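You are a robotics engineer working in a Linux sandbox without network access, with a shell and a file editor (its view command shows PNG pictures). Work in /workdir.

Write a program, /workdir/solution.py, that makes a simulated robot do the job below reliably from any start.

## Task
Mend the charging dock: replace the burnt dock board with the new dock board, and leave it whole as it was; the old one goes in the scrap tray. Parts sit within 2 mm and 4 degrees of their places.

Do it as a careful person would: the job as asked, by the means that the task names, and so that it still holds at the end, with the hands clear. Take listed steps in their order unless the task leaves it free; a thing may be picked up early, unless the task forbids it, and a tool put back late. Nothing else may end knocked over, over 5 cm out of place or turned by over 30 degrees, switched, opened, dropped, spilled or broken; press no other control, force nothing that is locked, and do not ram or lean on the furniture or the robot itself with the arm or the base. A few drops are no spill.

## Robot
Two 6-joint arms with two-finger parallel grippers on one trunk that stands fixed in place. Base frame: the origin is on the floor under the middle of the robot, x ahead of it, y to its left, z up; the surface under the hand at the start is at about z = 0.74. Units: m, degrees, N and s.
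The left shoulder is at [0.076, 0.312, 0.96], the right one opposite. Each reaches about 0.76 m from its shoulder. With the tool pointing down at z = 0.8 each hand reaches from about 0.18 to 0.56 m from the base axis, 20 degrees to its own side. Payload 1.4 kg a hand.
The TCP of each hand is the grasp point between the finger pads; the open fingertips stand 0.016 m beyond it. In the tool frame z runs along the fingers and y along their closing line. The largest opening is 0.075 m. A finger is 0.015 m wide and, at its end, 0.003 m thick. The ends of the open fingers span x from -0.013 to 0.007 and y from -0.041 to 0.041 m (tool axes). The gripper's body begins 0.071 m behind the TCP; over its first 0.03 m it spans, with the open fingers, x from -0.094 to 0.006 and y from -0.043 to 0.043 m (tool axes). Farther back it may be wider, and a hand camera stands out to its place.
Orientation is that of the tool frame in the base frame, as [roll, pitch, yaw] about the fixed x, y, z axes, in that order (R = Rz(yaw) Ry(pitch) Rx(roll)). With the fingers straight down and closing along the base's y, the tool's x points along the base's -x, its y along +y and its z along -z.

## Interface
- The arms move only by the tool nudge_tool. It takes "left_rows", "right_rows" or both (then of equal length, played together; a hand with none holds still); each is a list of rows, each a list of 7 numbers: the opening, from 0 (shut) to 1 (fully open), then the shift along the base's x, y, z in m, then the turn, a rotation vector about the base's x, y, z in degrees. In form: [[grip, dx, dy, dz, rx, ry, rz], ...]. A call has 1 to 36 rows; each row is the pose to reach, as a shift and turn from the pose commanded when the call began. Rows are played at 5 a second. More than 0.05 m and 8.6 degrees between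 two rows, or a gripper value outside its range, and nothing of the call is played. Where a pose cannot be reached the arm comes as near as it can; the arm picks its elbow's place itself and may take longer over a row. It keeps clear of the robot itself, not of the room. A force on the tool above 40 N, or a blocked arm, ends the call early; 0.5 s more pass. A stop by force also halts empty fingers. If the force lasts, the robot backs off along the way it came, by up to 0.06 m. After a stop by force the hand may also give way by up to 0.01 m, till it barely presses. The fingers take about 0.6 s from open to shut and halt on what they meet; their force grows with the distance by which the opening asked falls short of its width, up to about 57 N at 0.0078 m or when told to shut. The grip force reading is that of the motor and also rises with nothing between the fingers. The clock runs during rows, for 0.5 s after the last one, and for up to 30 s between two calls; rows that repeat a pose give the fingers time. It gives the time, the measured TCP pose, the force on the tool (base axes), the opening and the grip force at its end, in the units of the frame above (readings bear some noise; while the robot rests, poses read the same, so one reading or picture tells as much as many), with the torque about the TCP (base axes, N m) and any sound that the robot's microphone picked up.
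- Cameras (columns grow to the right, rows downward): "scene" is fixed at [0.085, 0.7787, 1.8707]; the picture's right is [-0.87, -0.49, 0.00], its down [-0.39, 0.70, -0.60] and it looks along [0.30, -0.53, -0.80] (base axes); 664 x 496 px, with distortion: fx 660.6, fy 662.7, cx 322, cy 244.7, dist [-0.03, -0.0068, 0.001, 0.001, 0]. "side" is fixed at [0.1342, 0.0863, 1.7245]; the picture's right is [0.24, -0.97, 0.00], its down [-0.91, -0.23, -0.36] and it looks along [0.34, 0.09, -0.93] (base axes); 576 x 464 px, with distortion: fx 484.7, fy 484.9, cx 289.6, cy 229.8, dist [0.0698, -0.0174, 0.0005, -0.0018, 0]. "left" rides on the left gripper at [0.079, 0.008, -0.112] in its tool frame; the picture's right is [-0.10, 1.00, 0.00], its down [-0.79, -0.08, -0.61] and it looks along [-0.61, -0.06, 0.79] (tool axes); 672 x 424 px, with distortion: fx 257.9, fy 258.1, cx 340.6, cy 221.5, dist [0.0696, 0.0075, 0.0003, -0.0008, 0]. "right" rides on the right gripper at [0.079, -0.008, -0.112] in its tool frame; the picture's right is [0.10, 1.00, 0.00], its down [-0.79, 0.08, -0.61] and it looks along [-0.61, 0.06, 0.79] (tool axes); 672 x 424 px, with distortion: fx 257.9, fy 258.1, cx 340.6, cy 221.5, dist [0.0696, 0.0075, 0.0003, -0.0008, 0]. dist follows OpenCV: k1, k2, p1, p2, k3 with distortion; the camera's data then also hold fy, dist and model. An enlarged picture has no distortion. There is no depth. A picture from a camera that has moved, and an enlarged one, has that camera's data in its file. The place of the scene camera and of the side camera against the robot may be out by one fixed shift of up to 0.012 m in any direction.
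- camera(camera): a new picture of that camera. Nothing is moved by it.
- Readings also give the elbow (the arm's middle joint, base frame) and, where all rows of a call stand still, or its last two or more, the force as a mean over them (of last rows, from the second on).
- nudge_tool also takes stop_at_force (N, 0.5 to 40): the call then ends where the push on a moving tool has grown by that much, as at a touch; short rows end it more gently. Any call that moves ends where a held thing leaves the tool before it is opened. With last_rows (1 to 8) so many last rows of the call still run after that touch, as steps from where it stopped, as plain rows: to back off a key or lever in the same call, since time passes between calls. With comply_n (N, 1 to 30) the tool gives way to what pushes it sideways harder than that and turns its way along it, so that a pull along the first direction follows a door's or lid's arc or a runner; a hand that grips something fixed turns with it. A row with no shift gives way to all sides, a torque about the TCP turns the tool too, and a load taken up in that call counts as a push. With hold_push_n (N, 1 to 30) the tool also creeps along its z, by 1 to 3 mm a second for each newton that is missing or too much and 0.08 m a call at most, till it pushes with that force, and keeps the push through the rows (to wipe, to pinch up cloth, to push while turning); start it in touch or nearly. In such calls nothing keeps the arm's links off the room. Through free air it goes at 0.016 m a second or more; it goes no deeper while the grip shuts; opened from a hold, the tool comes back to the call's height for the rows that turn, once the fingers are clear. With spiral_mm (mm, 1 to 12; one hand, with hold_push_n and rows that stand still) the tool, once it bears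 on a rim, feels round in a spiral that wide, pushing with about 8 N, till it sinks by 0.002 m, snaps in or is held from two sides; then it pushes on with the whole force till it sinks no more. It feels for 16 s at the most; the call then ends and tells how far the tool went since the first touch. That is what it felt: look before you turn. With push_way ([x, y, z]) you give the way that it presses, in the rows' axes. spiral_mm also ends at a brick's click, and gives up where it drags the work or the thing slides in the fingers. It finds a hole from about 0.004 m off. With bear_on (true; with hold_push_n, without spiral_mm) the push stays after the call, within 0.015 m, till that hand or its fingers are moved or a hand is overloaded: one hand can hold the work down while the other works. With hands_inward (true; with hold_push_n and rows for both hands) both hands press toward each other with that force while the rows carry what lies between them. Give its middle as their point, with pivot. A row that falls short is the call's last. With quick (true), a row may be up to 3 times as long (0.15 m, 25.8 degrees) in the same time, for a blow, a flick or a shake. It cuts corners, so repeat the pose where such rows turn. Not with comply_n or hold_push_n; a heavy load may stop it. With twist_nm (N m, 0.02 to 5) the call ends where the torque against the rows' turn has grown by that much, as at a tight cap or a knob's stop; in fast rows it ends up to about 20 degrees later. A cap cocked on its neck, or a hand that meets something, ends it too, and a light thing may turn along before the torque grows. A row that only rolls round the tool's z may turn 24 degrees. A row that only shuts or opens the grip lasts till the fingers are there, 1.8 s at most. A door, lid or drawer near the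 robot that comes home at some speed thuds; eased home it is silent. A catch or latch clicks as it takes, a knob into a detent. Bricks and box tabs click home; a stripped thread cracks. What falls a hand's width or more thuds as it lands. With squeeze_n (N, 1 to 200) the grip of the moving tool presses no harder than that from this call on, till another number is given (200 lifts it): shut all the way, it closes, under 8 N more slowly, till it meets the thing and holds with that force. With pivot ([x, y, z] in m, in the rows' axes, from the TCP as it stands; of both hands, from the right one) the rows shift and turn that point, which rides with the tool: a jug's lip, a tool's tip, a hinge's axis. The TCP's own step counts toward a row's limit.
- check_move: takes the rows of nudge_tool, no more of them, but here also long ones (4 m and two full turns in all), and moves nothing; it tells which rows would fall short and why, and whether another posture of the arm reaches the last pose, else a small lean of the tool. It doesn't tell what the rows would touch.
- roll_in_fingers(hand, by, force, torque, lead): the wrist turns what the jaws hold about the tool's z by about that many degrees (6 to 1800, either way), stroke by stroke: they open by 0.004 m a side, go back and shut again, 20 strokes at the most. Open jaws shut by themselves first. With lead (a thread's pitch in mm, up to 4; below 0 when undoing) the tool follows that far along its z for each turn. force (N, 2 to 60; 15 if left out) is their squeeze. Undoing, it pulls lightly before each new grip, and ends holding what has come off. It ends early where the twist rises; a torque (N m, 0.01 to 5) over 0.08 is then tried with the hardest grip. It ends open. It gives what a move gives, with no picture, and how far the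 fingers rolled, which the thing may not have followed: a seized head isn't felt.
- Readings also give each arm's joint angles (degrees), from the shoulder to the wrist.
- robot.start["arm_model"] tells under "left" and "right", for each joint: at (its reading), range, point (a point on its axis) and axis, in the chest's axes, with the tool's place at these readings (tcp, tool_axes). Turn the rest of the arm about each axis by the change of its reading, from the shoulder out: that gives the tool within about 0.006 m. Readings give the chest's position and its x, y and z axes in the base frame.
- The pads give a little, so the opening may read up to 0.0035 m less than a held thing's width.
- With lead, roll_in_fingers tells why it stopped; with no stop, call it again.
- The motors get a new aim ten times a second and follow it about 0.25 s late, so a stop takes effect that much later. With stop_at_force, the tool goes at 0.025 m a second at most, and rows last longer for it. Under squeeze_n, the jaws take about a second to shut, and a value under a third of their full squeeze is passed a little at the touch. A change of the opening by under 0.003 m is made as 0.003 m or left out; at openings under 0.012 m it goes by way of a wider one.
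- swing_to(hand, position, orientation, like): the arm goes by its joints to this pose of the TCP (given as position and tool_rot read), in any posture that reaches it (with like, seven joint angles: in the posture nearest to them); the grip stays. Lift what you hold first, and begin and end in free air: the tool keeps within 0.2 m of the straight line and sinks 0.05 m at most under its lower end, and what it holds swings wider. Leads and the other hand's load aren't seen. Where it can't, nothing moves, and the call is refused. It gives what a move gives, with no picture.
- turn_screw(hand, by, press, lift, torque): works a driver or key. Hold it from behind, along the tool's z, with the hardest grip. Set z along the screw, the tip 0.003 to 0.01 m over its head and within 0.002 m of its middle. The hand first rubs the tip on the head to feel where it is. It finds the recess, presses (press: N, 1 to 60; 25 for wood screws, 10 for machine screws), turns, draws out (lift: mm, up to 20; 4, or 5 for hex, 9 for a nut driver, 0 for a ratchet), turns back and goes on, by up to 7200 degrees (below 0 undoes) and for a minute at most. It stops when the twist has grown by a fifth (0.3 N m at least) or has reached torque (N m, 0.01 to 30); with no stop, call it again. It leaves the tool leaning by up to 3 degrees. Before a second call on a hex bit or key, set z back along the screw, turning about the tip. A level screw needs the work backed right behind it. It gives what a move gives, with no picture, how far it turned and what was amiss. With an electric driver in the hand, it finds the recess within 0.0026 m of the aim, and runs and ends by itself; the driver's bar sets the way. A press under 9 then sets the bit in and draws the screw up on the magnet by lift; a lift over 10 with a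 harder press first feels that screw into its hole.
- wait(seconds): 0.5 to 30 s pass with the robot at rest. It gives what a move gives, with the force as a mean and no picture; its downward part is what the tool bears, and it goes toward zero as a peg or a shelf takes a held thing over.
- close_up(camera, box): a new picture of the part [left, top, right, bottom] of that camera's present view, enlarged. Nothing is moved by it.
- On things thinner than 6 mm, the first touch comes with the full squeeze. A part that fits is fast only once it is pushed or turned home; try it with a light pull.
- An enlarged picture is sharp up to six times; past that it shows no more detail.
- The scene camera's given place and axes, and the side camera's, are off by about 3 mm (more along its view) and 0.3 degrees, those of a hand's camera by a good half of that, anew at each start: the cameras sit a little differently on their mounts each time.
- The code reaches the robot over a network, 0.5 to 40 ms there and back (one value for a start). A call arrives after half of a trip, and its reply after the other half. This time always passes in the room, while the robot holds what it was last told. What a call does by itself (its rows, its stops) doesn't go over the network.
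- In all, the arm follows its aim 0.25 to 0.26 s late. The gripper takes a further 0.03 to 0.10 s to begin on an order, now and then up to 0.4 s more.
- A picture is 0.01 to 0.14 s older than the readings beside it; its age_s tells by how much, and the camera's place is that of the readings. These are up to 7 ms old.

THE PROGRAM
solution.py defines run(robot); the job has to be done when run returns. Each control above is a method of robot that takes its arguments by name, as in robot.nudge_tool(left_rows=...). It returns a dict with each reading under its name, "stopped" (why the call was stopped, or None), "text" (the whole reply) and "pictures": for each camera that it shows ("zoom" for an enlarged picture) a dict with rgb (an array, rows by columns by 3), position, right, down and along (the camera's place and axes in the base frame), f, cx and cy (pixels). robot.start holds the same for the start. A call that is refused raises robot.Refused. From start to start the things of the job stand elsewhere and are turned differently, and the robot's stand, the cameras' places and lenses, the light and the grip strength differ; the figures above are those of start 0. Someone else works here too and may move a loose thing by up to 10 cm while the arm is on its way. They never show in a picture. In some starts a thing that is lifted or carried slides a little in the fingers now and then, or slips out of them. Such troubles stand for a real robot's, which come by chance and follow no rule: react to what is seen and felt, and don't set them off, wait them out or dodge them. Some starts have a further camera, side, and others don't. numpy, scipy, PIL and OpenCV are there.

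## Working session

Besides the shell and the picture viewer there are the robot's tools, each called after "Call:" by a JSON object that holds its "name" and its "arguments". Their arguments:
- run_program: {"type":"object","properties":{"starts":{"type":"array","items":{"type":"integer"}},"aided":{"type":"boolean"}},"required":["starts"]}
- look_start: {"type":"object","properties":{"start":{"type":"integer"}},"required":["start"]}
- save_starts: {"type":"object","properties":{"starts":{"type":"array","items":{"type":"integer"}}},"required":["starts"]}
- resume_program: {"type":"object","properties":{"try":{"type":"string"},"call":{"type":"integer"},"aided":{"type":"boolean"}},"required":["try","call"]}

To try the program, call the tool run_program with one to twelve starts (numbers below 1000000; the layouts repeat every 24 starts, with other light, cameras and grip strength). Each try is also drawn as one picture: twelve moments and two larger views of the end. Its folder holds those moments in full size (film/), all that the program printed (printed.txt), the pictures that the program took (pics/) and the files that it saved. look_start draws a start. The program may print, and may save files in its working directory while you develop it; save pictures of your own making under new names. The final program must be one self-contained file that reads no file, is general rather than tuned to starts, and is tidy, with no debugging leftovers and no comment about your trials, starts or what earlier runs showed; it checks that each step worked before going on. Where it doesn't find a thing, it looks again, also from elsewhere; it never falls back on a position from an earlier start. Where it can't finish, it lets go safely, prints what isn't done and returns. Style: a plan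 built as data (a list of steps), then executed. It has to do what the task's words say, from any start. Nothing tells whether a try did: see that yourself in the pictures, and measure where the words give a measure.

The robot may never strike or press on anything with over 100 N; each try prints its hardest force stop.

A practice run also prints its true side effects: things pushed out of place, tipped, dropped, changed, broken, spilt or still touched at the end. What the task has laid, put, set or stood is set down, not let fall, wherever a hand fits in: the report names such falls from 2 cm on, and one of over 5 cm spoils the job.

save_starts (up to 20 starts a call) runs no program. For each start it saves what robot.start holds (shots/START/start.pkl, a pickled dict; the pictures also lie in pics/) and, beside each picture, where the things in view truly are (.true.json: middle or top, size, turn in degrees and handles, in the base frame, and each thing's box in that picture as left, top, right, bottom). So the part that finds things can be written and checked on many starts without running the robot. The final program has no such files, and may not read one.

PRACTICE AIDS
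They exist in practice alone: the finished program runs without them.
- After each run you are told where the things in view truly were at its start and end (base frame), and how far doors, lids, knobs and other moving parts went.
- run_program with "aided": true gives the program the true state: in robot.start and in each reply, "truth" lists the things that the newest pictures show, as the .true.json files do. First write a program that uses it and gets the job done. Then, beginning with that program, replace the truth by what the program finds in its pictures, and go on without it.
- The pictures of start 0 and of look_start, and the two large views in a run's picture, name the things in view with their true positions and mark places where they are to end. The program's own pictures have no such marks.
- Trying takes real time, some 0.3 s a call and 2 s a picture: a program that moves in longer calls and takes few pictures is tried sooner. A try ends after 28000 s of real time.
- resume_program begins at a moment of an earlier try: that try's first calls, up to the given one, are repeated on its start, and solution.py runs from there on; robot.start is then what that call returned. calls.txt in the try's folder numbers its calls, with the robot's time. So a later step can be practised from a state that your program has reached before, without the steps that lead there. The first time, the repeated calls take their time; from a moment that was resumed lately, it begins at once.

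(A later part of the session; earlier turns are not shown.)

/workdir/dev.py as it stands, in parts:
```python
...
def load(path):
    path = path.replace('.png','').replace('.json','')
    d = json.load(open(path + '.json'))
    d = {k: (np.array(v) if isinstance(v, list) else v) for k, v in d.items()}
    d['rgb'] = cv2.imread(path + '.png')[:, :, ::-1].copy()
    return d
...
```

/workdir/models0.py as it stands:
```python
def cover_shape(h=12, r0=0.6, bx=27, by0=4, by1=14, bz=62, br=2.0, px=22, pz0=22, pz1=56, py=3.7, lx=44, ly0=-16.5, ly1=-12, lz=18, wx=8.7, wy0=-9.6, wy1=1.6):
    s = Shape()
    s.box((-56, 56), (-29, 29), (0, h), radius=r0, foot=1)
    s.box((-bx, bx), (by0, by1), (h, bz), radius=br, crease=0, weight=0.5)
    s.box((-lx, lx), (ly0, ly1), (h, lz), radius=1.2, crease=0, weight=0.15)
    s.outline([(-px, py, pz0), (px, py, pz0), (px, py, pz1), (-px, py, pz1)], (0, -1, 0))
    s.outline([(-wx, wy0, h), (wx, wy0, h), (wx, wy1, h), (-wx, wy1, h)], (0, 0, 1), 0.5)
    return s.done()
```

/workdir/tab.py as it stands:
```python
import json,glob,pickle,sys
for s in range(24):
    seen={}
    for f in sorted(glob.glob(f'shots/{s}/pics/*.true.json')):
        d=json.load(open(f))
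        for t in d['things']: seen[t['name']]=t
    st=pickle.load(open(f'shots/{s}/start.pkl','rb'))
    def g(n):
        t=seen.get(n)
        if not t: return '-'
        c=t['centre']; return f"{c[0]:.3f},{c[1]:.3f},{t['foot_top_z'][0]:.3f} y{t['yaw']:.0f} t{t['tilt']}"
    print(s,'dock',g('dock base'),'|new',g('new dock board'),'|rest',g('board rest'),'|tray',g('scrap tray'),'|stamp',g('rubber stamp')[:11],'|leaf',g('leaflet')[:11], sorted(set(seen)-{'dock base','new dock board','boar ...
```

```bash
cd /workdir && cat dev.py t1.py mont.py crop.py; python3 tab.py; ls runs
```

```text
"""development helpers (not part of the solution)"""
import json, glob, pickle, os
import numpy as np, cv2
from kin import *
def load(path):
    path = path.replace('.png','').replace('.json','')
    d = json.load(open(path + '.json'))
    d = {k: (np.array(v) if isinstance(v, list) else v) for k, v in d.items()}
    d['rgb'] = cv2.imread(path + '.png')[:, :, ::-1].copy()
    return d
def camT(p):
    R = np.stack([p['right'], p['down'], p['along']], 1)
    u, _, vt = np.linalg.svd(R)
    return pose(u @ vt, p['position'])
def K(p):
    return np.array([[p['f'], 0, p['cx']], [0, p.get('fy', p['f']), p['cy']], [0, 0, 1.]]), np.array(p.get('dist', [0]*5), float)
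def pnp(p, P, uv):
    k, d = K(p)
    ok, r, t = cv2.solvePnP(np.array(P, float), np.array(uv, float), k, d, flags=cv2.SOLVEPNP_SQPNP)
    r, t = cv2.solvePnPRefineLM(np.array(P, float), np.array(uv, float), k, d, r, t)
    return pose(cv2.Rodrigues(r)[0], t.ravel())
def ray(p, Toc, uv):
    k, d = K(p)
    x = cv2.undistortPoints(np.array([[uv]], float), k, d).ravel()
    C = inv(Toc)
    return C[:3, 3], C[:3, :3] @ np.array([*x, 1])
def tri(rays):
    A = np.zeros((3, 3)); b = np.zeros(3)
    for o, d in rays:
        d = d / np.linalg.norm(d); M = np.eye(3) - np.outer(d, d); A += M; b += M @ o
    return np.linalg.solve(A, b)
def onz(r, z):
    o, d = r
    return o + d * (z - o[2]) / d[2]
def last():
    return sorted(glob.glob('runs/*'))[-1]
from dev import *
exec(open('shape0.py').read()); exec(open('models0.py').read())
np.set_printoptions(precision=2,suppress=True)
def draw(pic,items,s=2,gamma=1):
    im=cv2.resize((255*(pic.rgb[:,:,::-1]/255.)**gamma).astype(np.uint8),None,fx=s,fy=s,interpolation=cv2.INTER_CUBIC)
    for shape,T in items:
        uv,n,J,w,_=edge_terms(pic,shape,T)
        for p in uv: cv2.circle(im,tuple(np.round(((p+.5)*s-.5)*16).astype(int)),12,(0,0,255),-1,cv2.LINE_AA,4)
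    return im
if __name__=='__main__':
  sh=cover_shape(); ims=[]
  for f,D in (('runs/003_start0/pics/008_zoom',flat(.545,.067,.75,-50)@flat(-.006,-.002,0,0)),('runs/003_start0/pics/011_zoom',flat(.545,.067,.75,-50)@flat(-.0105,-.0027,0,0))):
    pic=Picture(load(f)); T0=inv(pic.given)@D
    T,H,q,n=refine(pic,sh,T0,T0,np.diag(1/np.array([.01]*3+[.02]*3)**2))
    print(untwist(inv(T0)@T)*[1e3,1e3,1e3,57,57,57],q,n); ims.append(draw(pic,[(sh,T)],1.5))
  cv2.imwrite('v/a.png',ims[0]);cv2.imwrite('v/b.png',ims[1])
import cv2,numpy as np,sys
def mont(files,out,cols,scale=1.0):
    ims=[cv2.imread(f) for f in files]
    h=max(i.shape[0] for i in ims); w=max(i.shape[1] for i in ims)
    rows=(len(ims)+cols-1)//cols
    M=np.zeros((rows*h,cols*w,3),np.uint8)
    for k,i in enumerate(ims):
        r,c=divmod(k,cols); M[r*h:r*h+i.shape[0],c*w:c*w+i.shape[1]]=i
    if scale!=1: M=cv2.resize(M,None,fx=scale,fy=scale,interpolation=cv2.INTER_AREA if scale<1 else cv2.INTER_CUBIC)
    cv2.imwrite(out,M)
if __name__=='__main__':
    mont(sys.argv[4:],sys.argv[1],int(sys.argv[2]),float(sys.argv[3]))
import cv2,sys,numpy as np
def crop(f,x0,y0,x1,y1,s,gamma=1.0,grid=20):
    im=cv2.imread(f)[y0:y1,x0:x1]
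    im=(255*(im/255.)**gamma).astype(np.uint8)
    im=cv2.resize(im,None,fx=s,fy=s,interpolation=cv2.INTER_CUBIC)
    if grid:
      for x in range(-(-x0//grid)*grid,x1,grid):
        X=int((x-x0+.5)*s); cv2.line(im,(X,0),(X,8),(0,255,255),1); cv2.putText(im,str(x),(X-10,20),0,.35,(0,255,255),1)
        for y in range(-(-y0//grid)*grid,y1,grid): cv2.circle(im,(X,int((y-y0+.5)*s)),1,(0,255,255),-1)
      for y in range(-(-y0//grid)*grid,y1,grid):
        Y=int((y-y0+.5)*s); cv2.line(im,(0,Y),(8,Y),(0,255,255),1); cv2.putText(im,str(y),(10,Y+4),0,.35,(0,255,255),1)
    return im
if __name__=='__main__':
    a=sys.argv
    cv2.imwrite(a[1],crop(a[2],*map(int,a[3:7]),float(a[7]),float(a[8]) if len(a)>8 else 1, int(a[9]) if len(a)>9 else 20))
0 dock 0.545,0.067,0.740 y-50 t0 |new 0.423,0.079,0.740 y150 t0 |rest 0.505,0.320,0.740 y-86 t0 |tray 0.525,-0.170,0.740 y-93 t0 |stamp 0.325,0.100 |leaf - [] True [-0.0001, 0.0, 0.96]
1 dock 0.527,0.126,0.740 y-134 t0 |new 0.464,0.251,0.740 y50 t0 |rest 0.505,0.370,0.740 y-86 t0 |tray 0.525,-0.120,0.740 y-93 t0 |stamp 0.325,0.150 |leaf - [] True [0.0001, 0.0, 0.9601]
2 dock 0.480,0.028,0.740 y-97 t0 |new 0.529,0.163,0.740 y31 t0 |rest 0.505,0.270,0.740 y-86 t0 |tray 0.525,-0.220,0.740 y-93 t0 |stamp 0.325,0.050 |leaf 0.727,0.097 [] True [0.0, -0.0001, 0.9601]
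3 dock 0.507,0.103,0.740 y-67 t0 |new 0.698,0.303,0.746 y-25 t0 |rest 0.657,0.278,0.740 y-109 t0 |tray 0.656,0.066,0.740 y130 t0 |stamp 0.425,0.100 |leaf - [] True [-0.0002, 0.0002, 0.9599]
4 dock 0.427,0.087,0.740 y-102 t0 |new 0.549,0.156,0.740 y-76 t0 |rest 0.505,0.370,0.740 y-86 t0 |tray 0.525,-0.120,0.740 y-93 t0 |stamp 0.325,0.150 |leaf - [] True [-0.0001, 0.0002, 0.9601]
5 dock 0.568,0.129,0.740 y-114 t0 |new 0.520,0.420,0.740 y-95 t9 |rest 0.546,0.348,0.740 y-111 t0 |tray 0.525,-0.170,0.740 y-93 t0 |stamp 0.325,0.100 |leaf - [] True [0.0001, -0.0001, 0.9601]
6 dock 0.518,0.109,0.740 y-119 t0 |new 0.634,0.346,0.740 y30 t0 |rest 0.555,0.320,0.740 y-86 t0 |tray 0.575,-0.170,0.740 y-93 t0 |stamp 0.375,0.100 |leaf - [] True [-0.0001, 0.0001, 0.96]
7 dock 0.536,0.180,0.740 y-55 t0 |new 0.693,0.332,0.740 y83 t8 |rest 0.655,0.273,0.740 y-96 t0 |tray 0.575,-0.170,0.740 y-93 t0 |stamp 0.375,0.100 |leaf - [] True [0.0, 0.0002, 0.9601]
8 dock 0.520,0.031,0.740 y-97 t0 |new 0.584,0.204,0.740 y-175 t0 |rest 0.555,0.320,0.740 y-86 t0 |tray 0.575,-0.170,0.740 y-93 t0 |stamp 0.375,0.100 |leaf - [] True [0.0001, -0.0002, 0.9598]
9 dock 0.567,0.190,0.740 y-80 t0 |new 0.502,0.389,0.740 y150 t13 |rest 0.491,0.337,0.740 y-114 t0 |tray 0.525,-0.120,0.740 y-93 t0 |stamp 0.325,0.150 |leaf 0.725,0.169 [] True [0.0, 0.0001, 0.96]
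10 dock 0.443,0.128,0.740 y-93 t0 |new 0.601,0.258,0.740 y16 t0 |rest 0.505,0.320,0.740 y-86 t0 |tray 0.525,-0.170,0.740 y-93 t0 |stamp 0.325,0.100 |leaf - [] True [0.0, -0.0001, 0.9601]
11 dock 0.431,0.141,0.740 y-69 t0 |new 0.564,0.145,0.740 y123 t0 |rest 0.505,0.270,0.740 y-86 t0 |tray 0.525,-0.220,0.740 y-93 t0 |stamp 0.325,0.050 |leaf - [] True [-0.0001, 0.0, 0.9599]
12 dock 0.440,-0.001,0.740 y-72 t0 |new 0.597,0.339,0.740 y130 t6 |rest 0.530,0.315,0.740 y-101 t0 |tray 0.525,-0.220,0.740 y-93 t0 |stamp 0.325,0.050 |leaf 0.726,-0.08 [] True [-0.0001, 0.0001, 0.9602]
13 dock 0.441,0.189,0.740 y-84 t0 |new 0.494,0.071,0.740 y-127 t0 |rest 0.505,0.370,0.740 y-86 t0 |tray 0.525,-0.120,0.740 y-93 t0 |stamp 0.325,0.150 |leaf - [] True [0.0002, -0.0, 0.9601]
14 dock 0.489,-0.047,0.740 y-91 t0 |new 0.557,0.166,0.740 y66 t0 |rest 0.505,0.270,0.740 y-86 t0 |tray 0.525,-0.220,0.740 y-93 t0 |stamp 0.325,0.050 |leaf - [] True [0.0001, -0.0001, 0.96]
15 dock 0.467,0.058,0.740 y-88 t0 |new 0.501,0.261,0.740 y173 t6 |rest 0.563,0.203,0.740 y-92 t0 |tray 0.525,-0.220,0.740 y-93 t0 |stamp 0.325,0.050 |leaf - [] True [0.0, 0.0001, 0.9599]
16 dock 0.439,0.038,0.740 y-103 t0 |new 0.578,0.104,0.740 y17 t0 |rest 0.505,0.220,0.740 y-86 t0 |tray 0.525,-0.270,0.740 y-93 t0 |stamp 0.325,0.000 |leaf - [] True [-0.0001, -0.0001, 0.96]
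17 dock 0.424,0.064,0.740 y-100 t0 |new 0.345,0.330,0.740 y59 t10 |rest 0.382,0.291,0.740 y-124 t0 |tray 0.525,-0.170,0.740 y-93 t0 |stamp 0.325,0.100 |leaf 0.730,0.015 [] True [-0.0001, -0.0001, 0.9601]
18 dock 0.478,0.030,0.740 y-64 t0 |new 0.632,0.266,0.740 y105 t0 |rest 0.555,0.320,0.740 y-86 t0 |tray 0.575,-0.170,0.740 y-93 t0 |stamp 0.375,0.100 |leaf - [] True [0.0002, 0.0, 0.9599]
19 dock 0.455,0.043,0.740 y-80 t0 |new 0.478,0.274,0.740 y68 t6 |rest 0.440,0.228,0.740 y-50 t0 |tray 0.525,-0.270,0.740 y-93 t0 |stamp 0.325,0.000 |leaf - [] True [-0.0002, -0.0002, 0.9601]
20 dock 0.443,0.237,0.740 y-114 t0 |new 0.496,0.068,0.740 y-20 t0 |rest 0.505,0.370,0.740 y-86 t0 |tray 0.525,-0.120,0.740 y-93 t0 |stamp 0.325,0.150 |leaf - [] True [-0.0001, 0.0001, 0.96]
21 dock 0.493,-0.085,0.740 y-74 t0 |new 0.488,0.132,0.740 y85 t0 |rest 0.555,0.170,0.740 y-86 t0 |tray 0.575,-0.320,0.740 y-93 t0 |stamp 0.375,-0.05 |leaf - [] True [-0.0, -0.0, 0.9601]
22 dock 0.481,0.092,0.740 y-132 t0 |new 0.574,-0.036,0.740 y-157 t0 |rest 0.555,0.270,0.740 y-86 t0 |tray 0.575,-0.220,0.740 y-93 t0 |stamp 0.375,0.050 |leaf - [] True [0.0, 0.0, 0.9602]
23 dock 0.493,0.144,0.740 y-102 t0 |new 0.483,0.391,0.740 y42 t8 |rest 0.520,0.354,0.740 y-115 t0 |tray 0.575,-0.170,0.740 y-93 t0 |stamp 0.375,0.100 |leaf - [] True [0.0, -0.0001, 0.96]
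003_start0
004_start13
005_start13
006_start13
007_start13
008_start11
009_start11
```

```bash
cd /workdir && ls -R runs/009_start11 | head -60; ls v; cat runs/009_start11/calls.txt | cut -c1-150
```

```text
runs/009_start11:
calls.txt
film
film.png
log.pkl
pics
printed.txt
solution.py

runs/009_start11/film:
00_0s.png
01_9s.png
02_14s.png
03_19s.png
04_25s.png
05_30s.png
06_36s.png
07_36s.png
08_41s.png
09_47s.png
10_54s.png
11_54s.png

runs/009_start11/pics:
000_left.json
000_left.png
000_right.json
000_right.png
000_scene.json
000_scene.png
000_side.json
000_side.png
004_left.json
004_left.png
008_zoom.json
008_zoom.png
018_right.json
018_right.png
022_zoom.json
022_zoom.png
031_zoom.json
031_zoom.png
035_scene.json
035_scene.png
036_side.json
036_side.png
037_left.json
037_left.png
039_zoom.json
039_zoom.png
042_zoom.json
042_zoom.png
046_zoom.json
046_zoom.png
049_zoom.json
049_zoom.png
053_zoom.json
053_zoom.png
056_zoom.json
056_zoom.png
a.png
b.png
g0.png
g1.png
g2.png
g3.png
g4.png
g5.png
m.png
m2.png
1 2.0 s nudge_tool
2 4.1 s nudge_tool
3 4.8 s nudge_tool
4 4.9 s camera
5 8.8 s nudge_tool
6 9.5 s nudge_tool
7 9.6 s close_up
8 11.4 s nudge_tool
9 12.2 s nudge_tool
10 12.9 s nudge_tool
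11 14.2 s nudge_tool
12 18.1 s nudge_tool
13 19.3 s nudge_tool
14 20.0 s nudge_tool
15 20.0 s camera
16 24.1 s nudge_tool
17 24.8 s nudge_tool
18 24.8 s close_up
19 26.6 s nudge_tool
20 27.4 s nudge_tool
21 28.5 s nudge_tool
22 30.2 s nudge_tool
23 31.0 s nudge_tool
24 31.8 s nudge_tool
25 32.9 s nudge_tool
26 32.9 s close_up
27 34.7 s nudge_tool
28 35.6 s nudge_tool
29 35.6 s camera
30 35.7 s camera
31 35.7 s camera
32 36.6 s nudge_tool
33 36.7 s close_up
34 37.6 s nudge_tool
35 39.1 s nudge_tool
36 39.2 s close_up
37 40.7 s nudge_tool
38 42.2 s nudge_tool
39 42.3 s close_up
40 43.8 s nudge_tool
41 45.4 s nudge_tool
42 45.4 s close_up
43 46.9 s nudge_tool
44 48.5 s nudge_tool
45 48.5 s close_up
46 50.0 s nudge_tool
47 51.5 s nudge_tool
48 51.6 s close_up
49 53.6 s nudge_tool
50 53.6 s close_up
51 53.7 s close_up
```

View /workdir/start0/pics/000_scene.png

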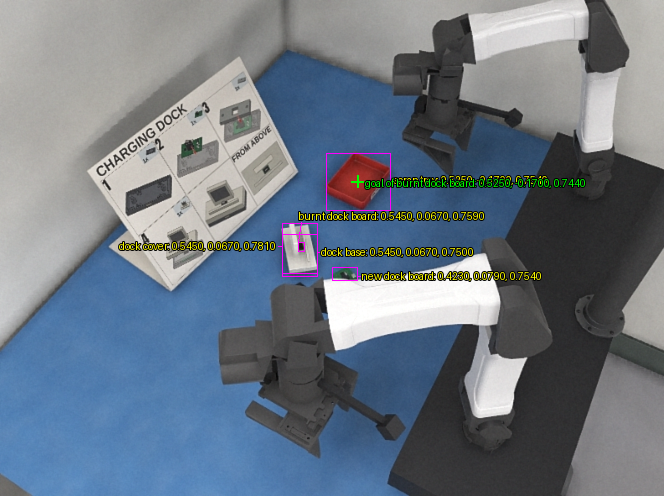

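```bash
cd /workdir && ls runs/003_start0/pics pics runs/00[4-8]*/pics | head -150; cat runs/009_start11/printed.txt | cut -c1-220 | tail -50
```

```text
pics:

runs/003_start0/pics:
000_left.json
000_left.png
000_right.json
000_right.png
000_scene.json
000_scene.png
000_side.json
000_side.png
001_zoom.json
001_zoom.png
002_zoom.json
002_zoom.png
003_zoom.json
003_zoom.png
004_zoom.json
004_zoom.png
005_zoom.json
005_zoom.png
006_zoom.json
006_zoom.png
007_zoom.json
007_zoom.png
008_zoom.json
008_zoom.png
009_zoom.json
009_zoom.png
010_zoom.json
010_zoom.png
011_zoom.json
011_zoom.png

runs/004_start13/pics:
000_left.json
000_left.png
000_right.json
000_right.png
000_scene.json
000_scene.png
000_side.json
000_side.png
006_left.json
006_left.png
007_scene.json
007_scene.png
008_zoom.json
008_zoom.png

runs/005_start13/pics:
000_left.json
000_left.png
000_right.json
000_right.png
000_scene.json
000_scene.png
000_side.json
000_side.png
004_left.json
004_left.png
008_zoom.json
008_zoom.png
011_zoom.json
011_zoom.png
015_zoom.json
015_zoom.png
021_zoom.json
021_zoom.png
022_zoom.json
022_zoom.png
023_zoom.json
023_zoom.png
026_zoom.json
026_zoom.png
027_zoom.json
027_zoom.png
034_zoom.json
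034_zoom.png
037_zoom.json
037_zoom.png
039_zoom.json
039_zoom.png
041_zoom.json
041_zoom.png
044_zoom.json
044_zoom.png

runs/006_start13/pics:
000_left.json
000_left.png
000_right.json
000_right.png
000_scene.json
000_scene.png
000_side.json
000_side.png
003_left.json
003_left.png
004_zoom.json
004_zoom.png
005_zoom.json
005_zoom.png
006_zoom.json
006_zoom.png
007_zoom.json
007_zoom.png
008_zoom.json
008_zoom.png
030_zoom.json
030_zoom.png
039_zoom.json
039_zoom.png
067_zoom.json
067_zoom.png

runs/007_start13/pics:
000_left.json
000_left.png
000_right.json
000_right.png
000_scene.json
000_scene.png
000_side.json
000_side.png
005_zoom.json
005_zoom.png
006_zoom.json
006_zoom.png
007_left.json
007_left.png
009_left.json
009_left.png
011_zoom.json
011_zoom.png
012_left.json
012_left.png
016_zoom.json
016_zoom.png
017_zoom.json
017_zoom.png
018_left.json
018_left.png
020_left.json
020_left.png
022_zoom.json
022_zoom.png
023_left.json
023_left.png

go left 5 err [-16.3  -6.8 -26.1] [-0.4 -0.8  0.5] F [-3.2, 1.3, -0.4] 0.0751 0.1 None ['left hand out of reach, approached as far as the arm can: row 4 (row 4: joint 4 at its end (1 is at the shoulder); short by 0.007 m
go right 17 err [-2.8 -1.8  0.5] [-0.4  0.9 -0.6] F [-1.2, -2.6, -0.1] 0.0 40.8 None []
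go right 3 err [1.5 0.5 1.2] [0.  0.2 0.5] F [-0.2, -0.6, -0.2] 0.0 40.9 None []
go right 1 err [0.9 1.7 2. ] [ 0.3 -0.7  0. ] F [-0.3, -1.3, -0.1] 0.0 40.8 None []
fix q 0.43 pe [-5.2 17.1  4.1] Re [ 0.2  3.8 -0.8]
go right 2 err [-0.8  3.2 -0.3] [0.2 0.5 0. ] F [-0.6, -0.5, 1.4] 0.0 40.8 None []
go right 1 err [-1.1 -1.8 -5.1] [-0.6  0.1  0.2] F [0.5, 2.4, -0.4] 0.0 41.1 None []
fix q 0.34 pe [-5.7  7.2  7.5] Re [5.2 8.3 2.3]
go right 3 err [ 2.3 -1.8  4.4] [ 0.  -0.3 -0. ] F [-1.2, -2.2, 0.9] 0.0 40.6 None []
go right 1 err [-0.4  0.6  0.8] [ 0.1 -0.3  0. ] F [0.0, -0.4, 0.1] 0.0 40.5 None []
go left 3 err [ 0.3 -1.  -3.8] [ 0.1  0.3 -0.5] F [1.9, -0.6, 0.0] 0.0751 0.1 None []
go left 6 err [ 1.  -0.8  4.5] [-0.2 -0.4  0.1] F [-1.3, 0.3, 0.7] 0.0751 0.0 None []
go left 1 err [-1.   0.1 -1.6] [0.1 0.4 0. ] F [1.3, 0.1, -0.2] 0.0751 0.1 None []
go left 1 err [-0.7  0.5 -2. ] [0.1 0.4 0.1] F [-0.2, -0.2, 0.5] 0.0751 0.0 None []
grip 0.0551 52.5 [0.4, -1.5, 0.0] None
fix q 0.36 pe [-9.6  9.4  9.5] Re [-0.8 11.5 -0.4]
go right 2 err [-1.1  0.7 -3.5] [-0.2 -0.4 -0.2] F [1.1, 2.8, -0.5] 0.0 39.7 None []
go right 1 err [-0.9 -2.  -2.3] [-0.1  0.2  0.1] F [-1.0, -1.8, 0.7] 0.0 40.9 None []
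go right 2 err [0.9 1.9 8.1] [ 0.5 -0.1 -0.1] F [0.4, -0.8, 0.7] 0.0 40.5 None []
grip 0.0 41.2 [-0.4, 0.1, 0.0] None
push None []
    right (0, 0, -3) F [-0.2, 0.3, 3.5] p [426.8 133.9 775.3] rot [-0.1  0.9  0.6] w 0.0 dq [-0.1  0.4  0.5  0.3 -0.9  0.2]
    left (0, 0, 0) F [2.0, 0.5, -0.8] p [441.7 148.9 799.6] rot [ 0.  -0.1 -0. ] w 0.0551 dq [ 0.4 -0.3  0.4  1.4 -1.8 -0.2]
push None []
    right (0, 0, -6) F [-2.7, -2.3, 7.9] p [425.5 134.7 773.5] rot [0.5 0.5 0.4] w 0.0 dq [-0.3  0.1  0.4 -2.1 -2.6 -0.1]
    left (0, 0, 3) F [1.4, -0.4, -3.8] p [441.2 148.3 800. ] rot [ 0.   0.  -0.1] w 0.0551 dq [ 0.1 -0.2  0.3  1.9 -0.1 -0.2]
push None []
    right (0, 0, -9) F [-1.0, -1.7, 9.0] p [425.  135.  773.5] rot [0.3 0.5 0.2] w 0.0 dq [ 0.  -0.5 -0.1 -1.  -1.2 -0.4]
    left (0, 0, 6) F [3.1, -0.6, -5.9] p [441.4 148.8 800.6] rot [-0.1 -0.   0. ] w 0.0551 dq [ 0.1  0.2  0.7  3.7 -0.5 -0.5]
push None []
    right (0, 0, -12) F [-1.1, -2.2, 12.4] p [424.4 135.2 773.4] rot [0.1 0.5 0.1] w 0.0 dq [ 0.2 -0.2 -0.5 -0.8 -1.7 -0.4]
    left (0, 0, 9) F [0.3, 0.9, -8.6] p [441.3 149.  800.6] rot [0. 0. 0.] w 0.0551 dq [ 0.3  0.2  0.2  0.5 -0.7  0.2]
push None []
    right (0, 0, -15) F [0.4, 0.0, 15.2] p [424.4 134.5 772.3] rot [ 0.4  0.  -0.1] w 0.0 dq [ 0.1  0.   0.7  0.1 -0.6  0. ]
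    left (0, 0, 12) F [1.3, -0.5, -12.5] p [441.5 149.5 800.8] rot [0. 0. 0.] w 0.0551 dq [-0.1  0.2  0.4  3.2  0.  -0.3]
push None []
    right (0, 0, -18) F [-1.5, -2.2, 18.3] p [424.7 133.8 771.7] rot [ 0.4 -0.1 -0.1] w 0.0 dq [-0.  -0.3  0.3 -1.9 -1.2 -0.7]
    left (0, 0, 15) F [-0.4, 1.6, -15.5] p [441.7 149.4 801.1] rot [-0.1 -0.1  0. ] w 0.0551 dq [ 0.4 -0.2  0.   0.2 -1.4  0.5]
push None []
    right (0, 0, -21) F [-2.2, -3.5, 21.4] p [425.1 132.8 770.8] rot [ 0.5 -0.2 -0.2] w 0.0 dq [ 0.1 -0.3 -0.1 -2.9 -1.7 -0.9]
    left (0, 0, 18) F [1.6, 0.7, -16.4] p [441.9 149.7 801.8] rot [-0.1 -0.3  0. ] w 0.0551 dq [ 0.3  0.4  1.   1.7 -1.   0.1]
push None []
    right (0, 0, -24) F [-1.5, -3.5, 25.1] p [424.5 131.9 768.9] rot [ 0.3 -0.  -0.3] w 0.0 dq [ 0.5  0.2 -0.1 -1.7 -2.4 -0.9]
    left (0, 0, 21) F [-0.7, 0.8, -21.3] p [442.2 150.3 801.9] rot [-0.1 -0.3  0.1] w 0.0551 dq [ 0.  -0.2  0.4  0.2 -0.9  0.3]
push None []
    right (0, 0, -27) F [-0.3, -1.7, 26.2] p [423.4 130.5 763.7] rot [ 0.2  0.1 -0.3] w 0.0 dq [ 0.4  0.1 -0.2 -1.  -0.8 -0.6]
    left (0, 0, 24) F [-0.9, 1.1, -22.7] p [442.4 150.4 802.3] rot [-0.1 -0.3  0.1] w 0.0551 dq [ 0.2  0.2  0.5 -0.5 -0.7  0.4]
push stopped in row 5 (right hand): the arm was blocked; the commanded pose is now the measured one ['stops so far: 1', 'stopped in row 5 (right hand): the arm was blocked; the commanded pose is now the measured one']
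    right (0, 0, -30) F [0.1, -0.2, -0.2] p [430.7 133.2 777.6] rot [ 2.5 -3.7 -1.8] w 0.0 dq [ -0.  -11.8  -6.  -17.1  23.   -5.8]
    left (0, 0, 27) F [0.3, 1.6, 2.5] p [443.9 151.1 800.5] rot [ 0.2 -0.6  0.1] w 0.0551 dq [ 0.4  8.   4.3 -9.7  4.3  0.6]
```

View /workdir/runs/009_start11/pics/039_zoom.png

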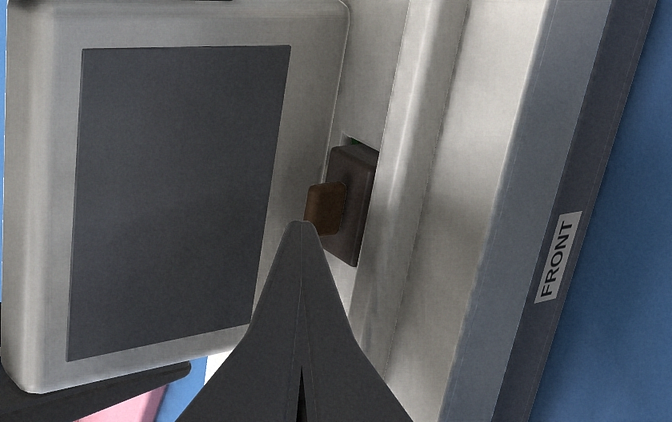

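```bash
cd /workdir && python3 mont.py v/a.png 2 1 runs/003_start0/pics/00[1-6]_zoom.png; python3 mont.py v/b.png 2 1 runs/007_start13/pics/*_zoom.png
```

```text
(no output)
```

View /workdir/v/a.png

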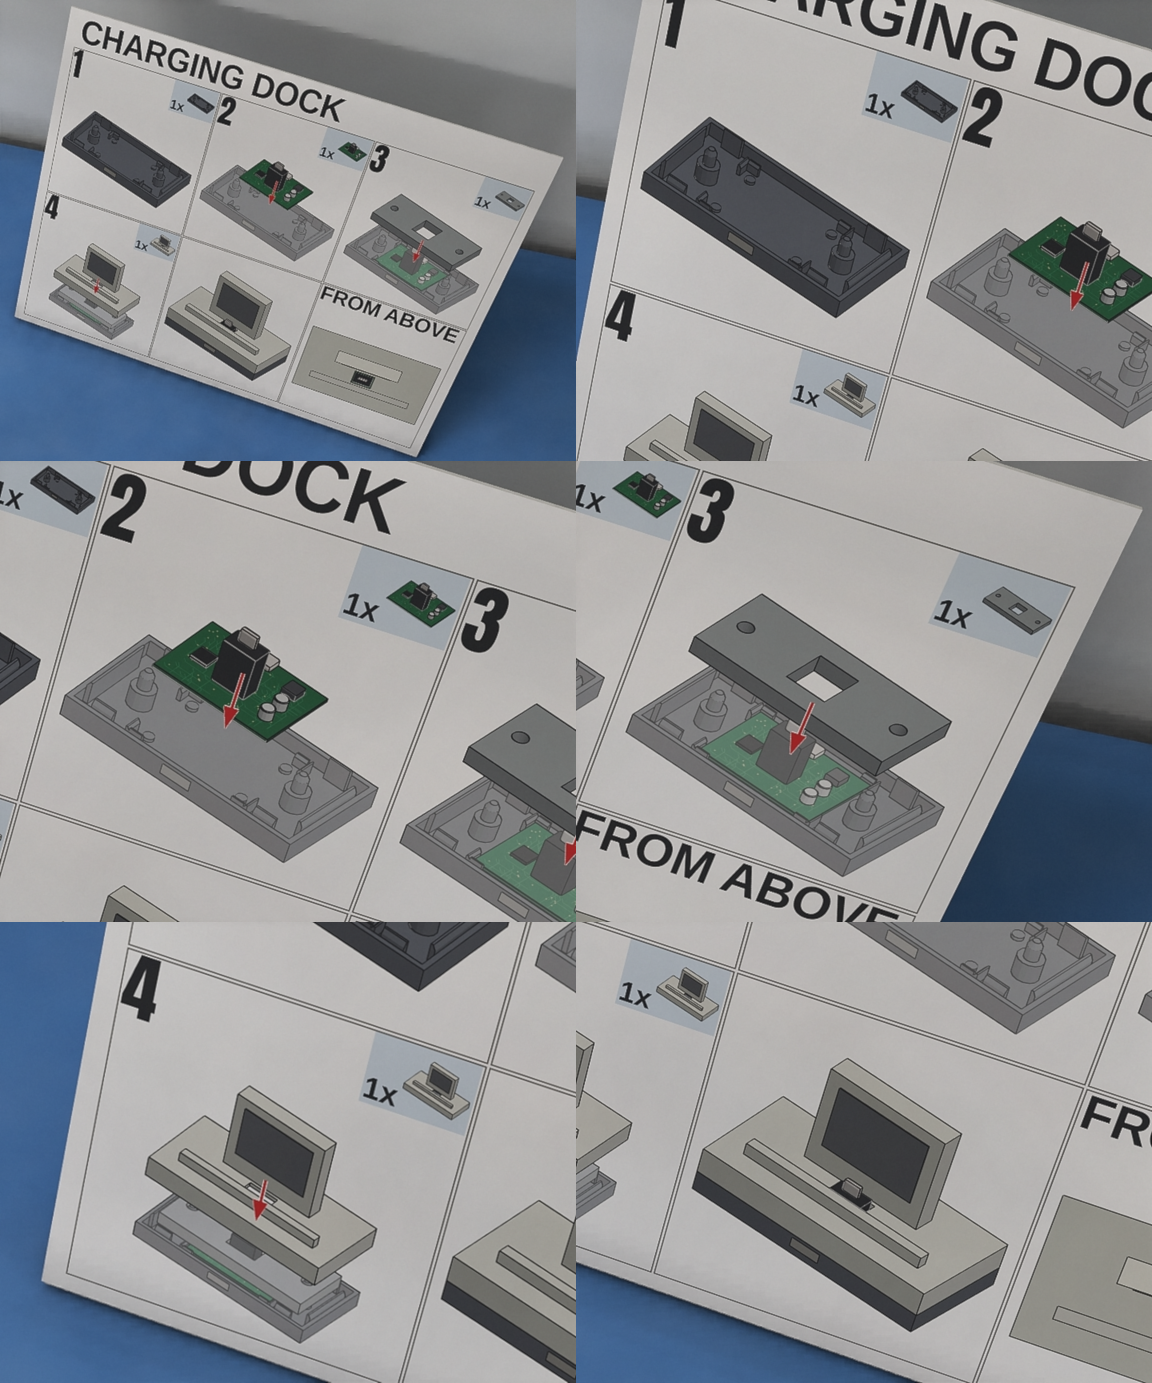

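View /workdir/v/b.png

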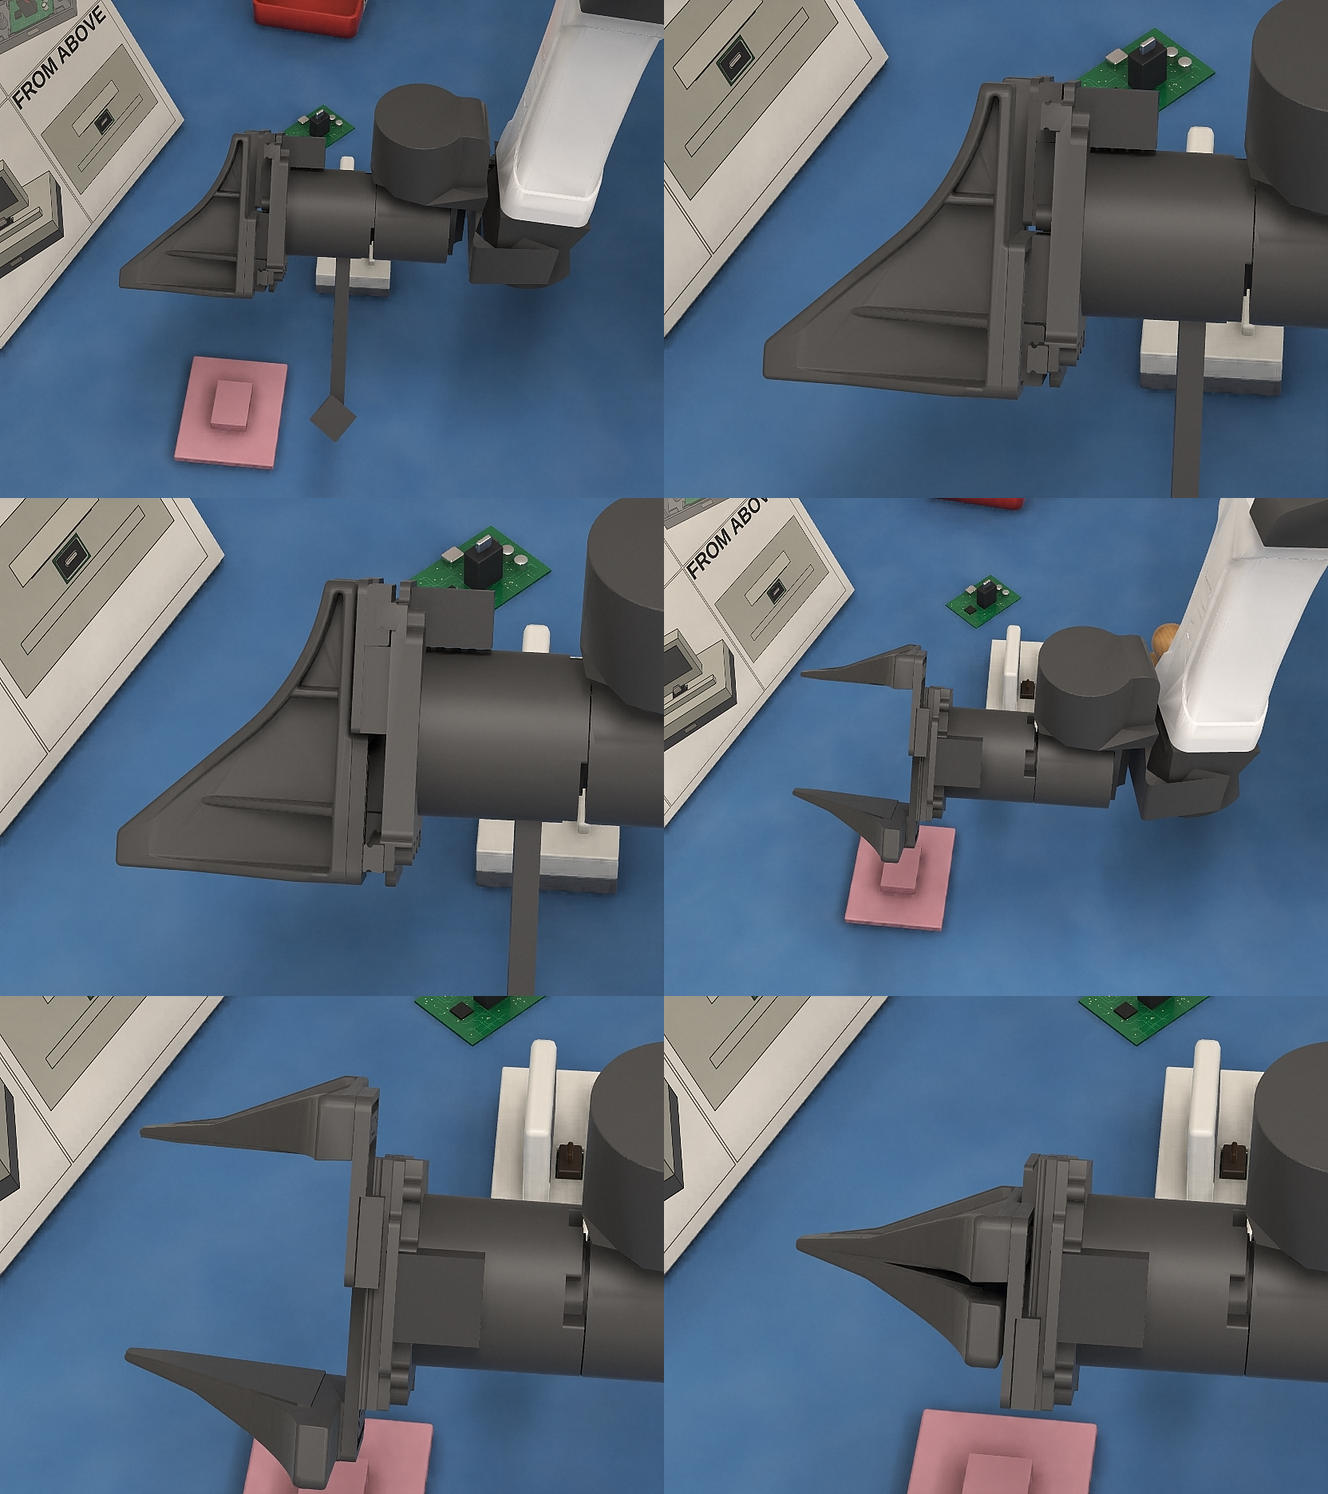

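```bash
cd /workdir && cat t3.py | head -70; python3 - <<'E'
import pickle
for f in ('runs/005_start13/log.pkl','runs/009_start11/log.pkl'):
    L=pickle.load(open(f,'rb'))
    print(f,[(i,l['cam'],round(l['pic']['f'])) for i,l in enumerate(L)])
print(L[0]['pic'].keys()); print(L[0]['truth'])
E
python3 mont.py v/a.png 3 0.62 runs/009_start11/pics/0{04_left,08_zoom,18_right,22_zoom,31_zoom,37_left,42_zoom,53_zoom,56_zoom}.png runs/005_start13/pics/0{08,11,15}_zoom.png
```

```text
from dev import *
for f in ('shape0.py','arm.py','hand0.py'): exec(open(f).read())
np.set_printoptions(precision=1,suppress=True,linewidth=200)
st=pickle.load(open('shots/13/start.pkl','rb')); A={h:Arm(st,h) for h in ('left','right')}
a=A['left']
# stiffness
import re
L=open('runs/006_start13/printed.txt').read().split('\n')
def parse(l):
    g=[np.array([float(x) for x in re.split('[ ,]+',s.strip())]) for s in re.findall(r'\[([^\]]*)\]',l)]
    return int(l.split()[0]),g[2],g[3],np.radians(np.delete(g[4],2))
for rows in ([l for l in L[5:19] if l[0].isdigit()],[l for l in L[-19:] if l and l[0].isdigit()]):
    rows=[parse(l) for l in rows]; T0=a.forward(rows[1][3])
    for d,F,M,q in rows[-3::2]:
        qc=a.solve(pose(None,(0,0,-(d-8)/1000))@T0)[0]; tau=-a.jacobian(q).T@np.r_[F,M]
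        print(d,np.degrees(qc-q),tau,tau/(qc-q))
# two-hand search
def cloud(o,h): return np.vstack([surface(p,.005) for p in hand_pieces(o,h)])
def boxpts(x,y,z): return surface(np.array([(a,b,c) for a in x for b in y for c in z])*MM,.003)
rest=cKDTree(np.vstack([boxpts((-28,28),(4,14),(22,72)),boxpts((-44,44),(-16.5,-12),(22,28))]))
tips=np.array([(x,y,16) for x in (-3,6) for y in (-2.5,2.5)])*MM
res={}
for ph,hh in (('left','right'),('right','left')):
  H=cloud(0,hh)[::2]; far=H[:,2]<0
  for name,G,o in [('W%d'%t,pose(rot('x',t)@rot('z',90)@DOWN,(0,.011,.062)),.056) for t in (-10,0,10)]+[('T%d'%t,pose(rot('y',-t*s)@rot('z',90-90*s)@DOWN,(-.005*s,.009,.062)),.01) for t in (0,30) for s in ([1] if ph=='left' else [-1])]:
    tree=cKDTree(apply(G,cloud(o,ph))); out=[]
    for az in range(-180,1,15):
      for th in (25,30,35,40,45,50,55):
        for ro in range(-135,136,15):
            R=rot('z',az+180)@rot('y',-th)@rot('z',ro)@DOWN
            c=tips@R.T; c=c[c[:,2]<c[:,2].min()+.0015].mean(0)
            T=pose(R,np.array([0,-.004,.033])-c); P=apply(T,H)
            d=min(tree.query(P,distance_upper_bound=.03)[0].min(),rest.query(P[far],distance_upper_bound=.03)[0].min()+.006,P[:,2].min()-.005)
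            if d>.010: out.append((az,th,ro,d,T))
    res[ph,name]=(G,out); 
    best={}
    for az,th,ro,d,T in out:
        if (az,ro) not in best: best[az,ro]=th
    print(ph,name,len(out))
    if ph=='left' and name in('W0','T30'):
        for az in range(-180,1,15): print('%5d'%az,' '.join('%2s'%best.get((az,ro),'.') for ro in range(-135,136,15)))
pickle.dump(res,open('twohand.pkl','wb'))
runs/005_start13/log.pkl [(0, 'left', 258), (1, 'left', 733), (2, 'left', 607), (3, 'left', 604), (4, 'left', 683), (5, 'scene', 4184), (6, 'side', 3892), (7, 'scene', 4978), (8, 'side', 4638), (9, 'left', 807), (10, 'left', 886), (11, 'left', 776), (12, 'left', 888), (13, 'left', 909)]
runs/009_start11/log.pkl [(0, 'left', 258), (1, 'left', 723), (2, 'right', 258), (3, 'right', 693), (4, 'right', 633), (5, 'scene', 481), (6, 'side', 616), (7, 'left', 258), (8, 'right', 1050), (9, 'right', 604), (10, 'right', 598), (11, 'right', 597), (12, 'right', 596), (13, 'right', 583), (14, 'right', 608), (15, 'scene', 3299)]
dict_keys(['position', 'right', 'down', 'along', 'f', 'cx', 'cy', 'fy', 'dist', 'model', 'age_s', 'rgb'])
[{'name': 'dock base', 'centre': [0.431, 0.141, 0.75], 'size': [0.112, 0.058, 0.02], 'yaw': -69.0, 'tilt': 0, 'foot_top_z': [0.74, 0.76]}, {'name': 'new dock board', 'centre': [0.564, 0.145, 0.754], 'size': [0.056, 0.04, 0.029], 'yaw': 123.0, 'tilt': 0, 'foot_top_z': [0.74, 0.768]}, {'name': 'dock cover', 'centre': [0.431, 0.141, 0.781], 'size': [0.112, 0.058, 0.062], 'yaw': -69.0, 'tilt': 0, 'foot_top_z': [0.75, 0.812]}, {'name': 'burnt dock board', 'centre': [0.431, 0.141, 0.759], 'size': [0.056, 0.04, 0.029], 'yaw': -69.0, 'tilt': 0, 'foot_top_z': [0.744, 0.773]}, {'name': 'dock scrap', 'top': [0.525, -0.22, 0.744], 'size': [0.124, 0.094], 'yaw': -93.0}, {'name': 'rubber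 stamp', 'centre': [0.325, 0.05, 0.779], 'size': [0.062, 0.032, 0.078], 'yaw': -86.0, 'tilt': 0, 'foot_top_z': [0.74, 0.818], 'handles': [[0.325, 0.05, 0.801]]}, {'name': 'board rest', 'centre': [0.505, 0.27, 0.747], 'size': [0.09, 0.072, 0.014], 'yaw': -86.0, 'tilt': 0, 'foot_top_z': [0.74, 0.754]}, {'name': 'scrap tray', 'centre': [0.525, -0.22, 0.754], 'size': [0.13, 0.1, 0.028], 'yaw': -93.0, 'tilt': 0, 'foot_top_z': [0.74, 0.768]}, {'name': 'leaflet', 'centre': [0.785, -0.076, 0.873], 'size': [0.42, 0.193, 0.265], 'yaw': -89.0, 'tilt': 0, 'foot_top_z': [0.74, 1.005]}]
```

View /workdir/v/a.png

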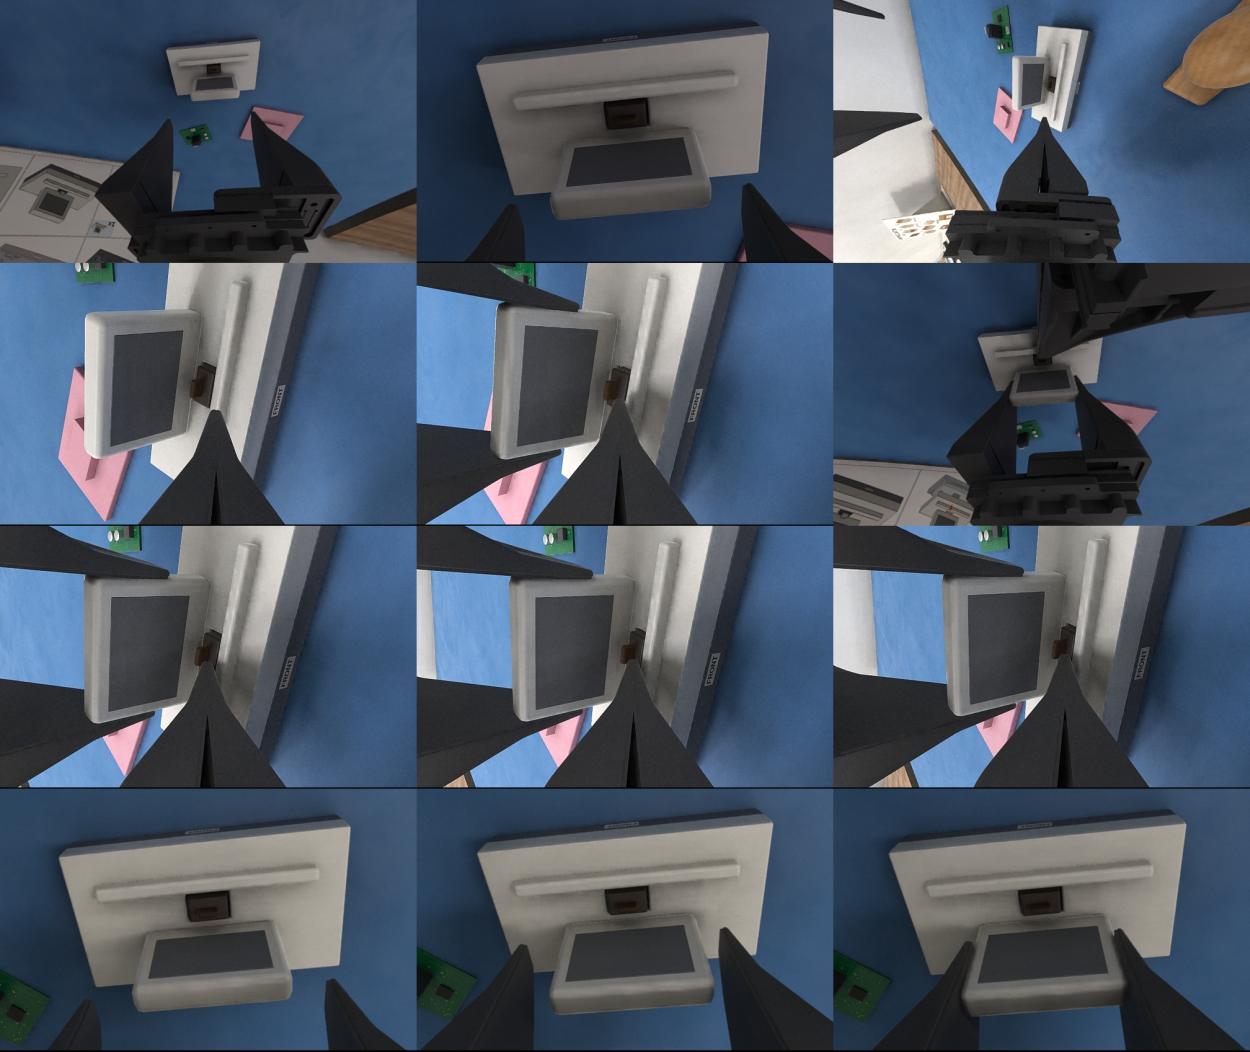

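```bash
cd /workdir && python3 crop.py v/a.png runs/009_start11/pics/022_zoom.png 100 0 560 424 2.4 1 20
```

```text
(no output)
```

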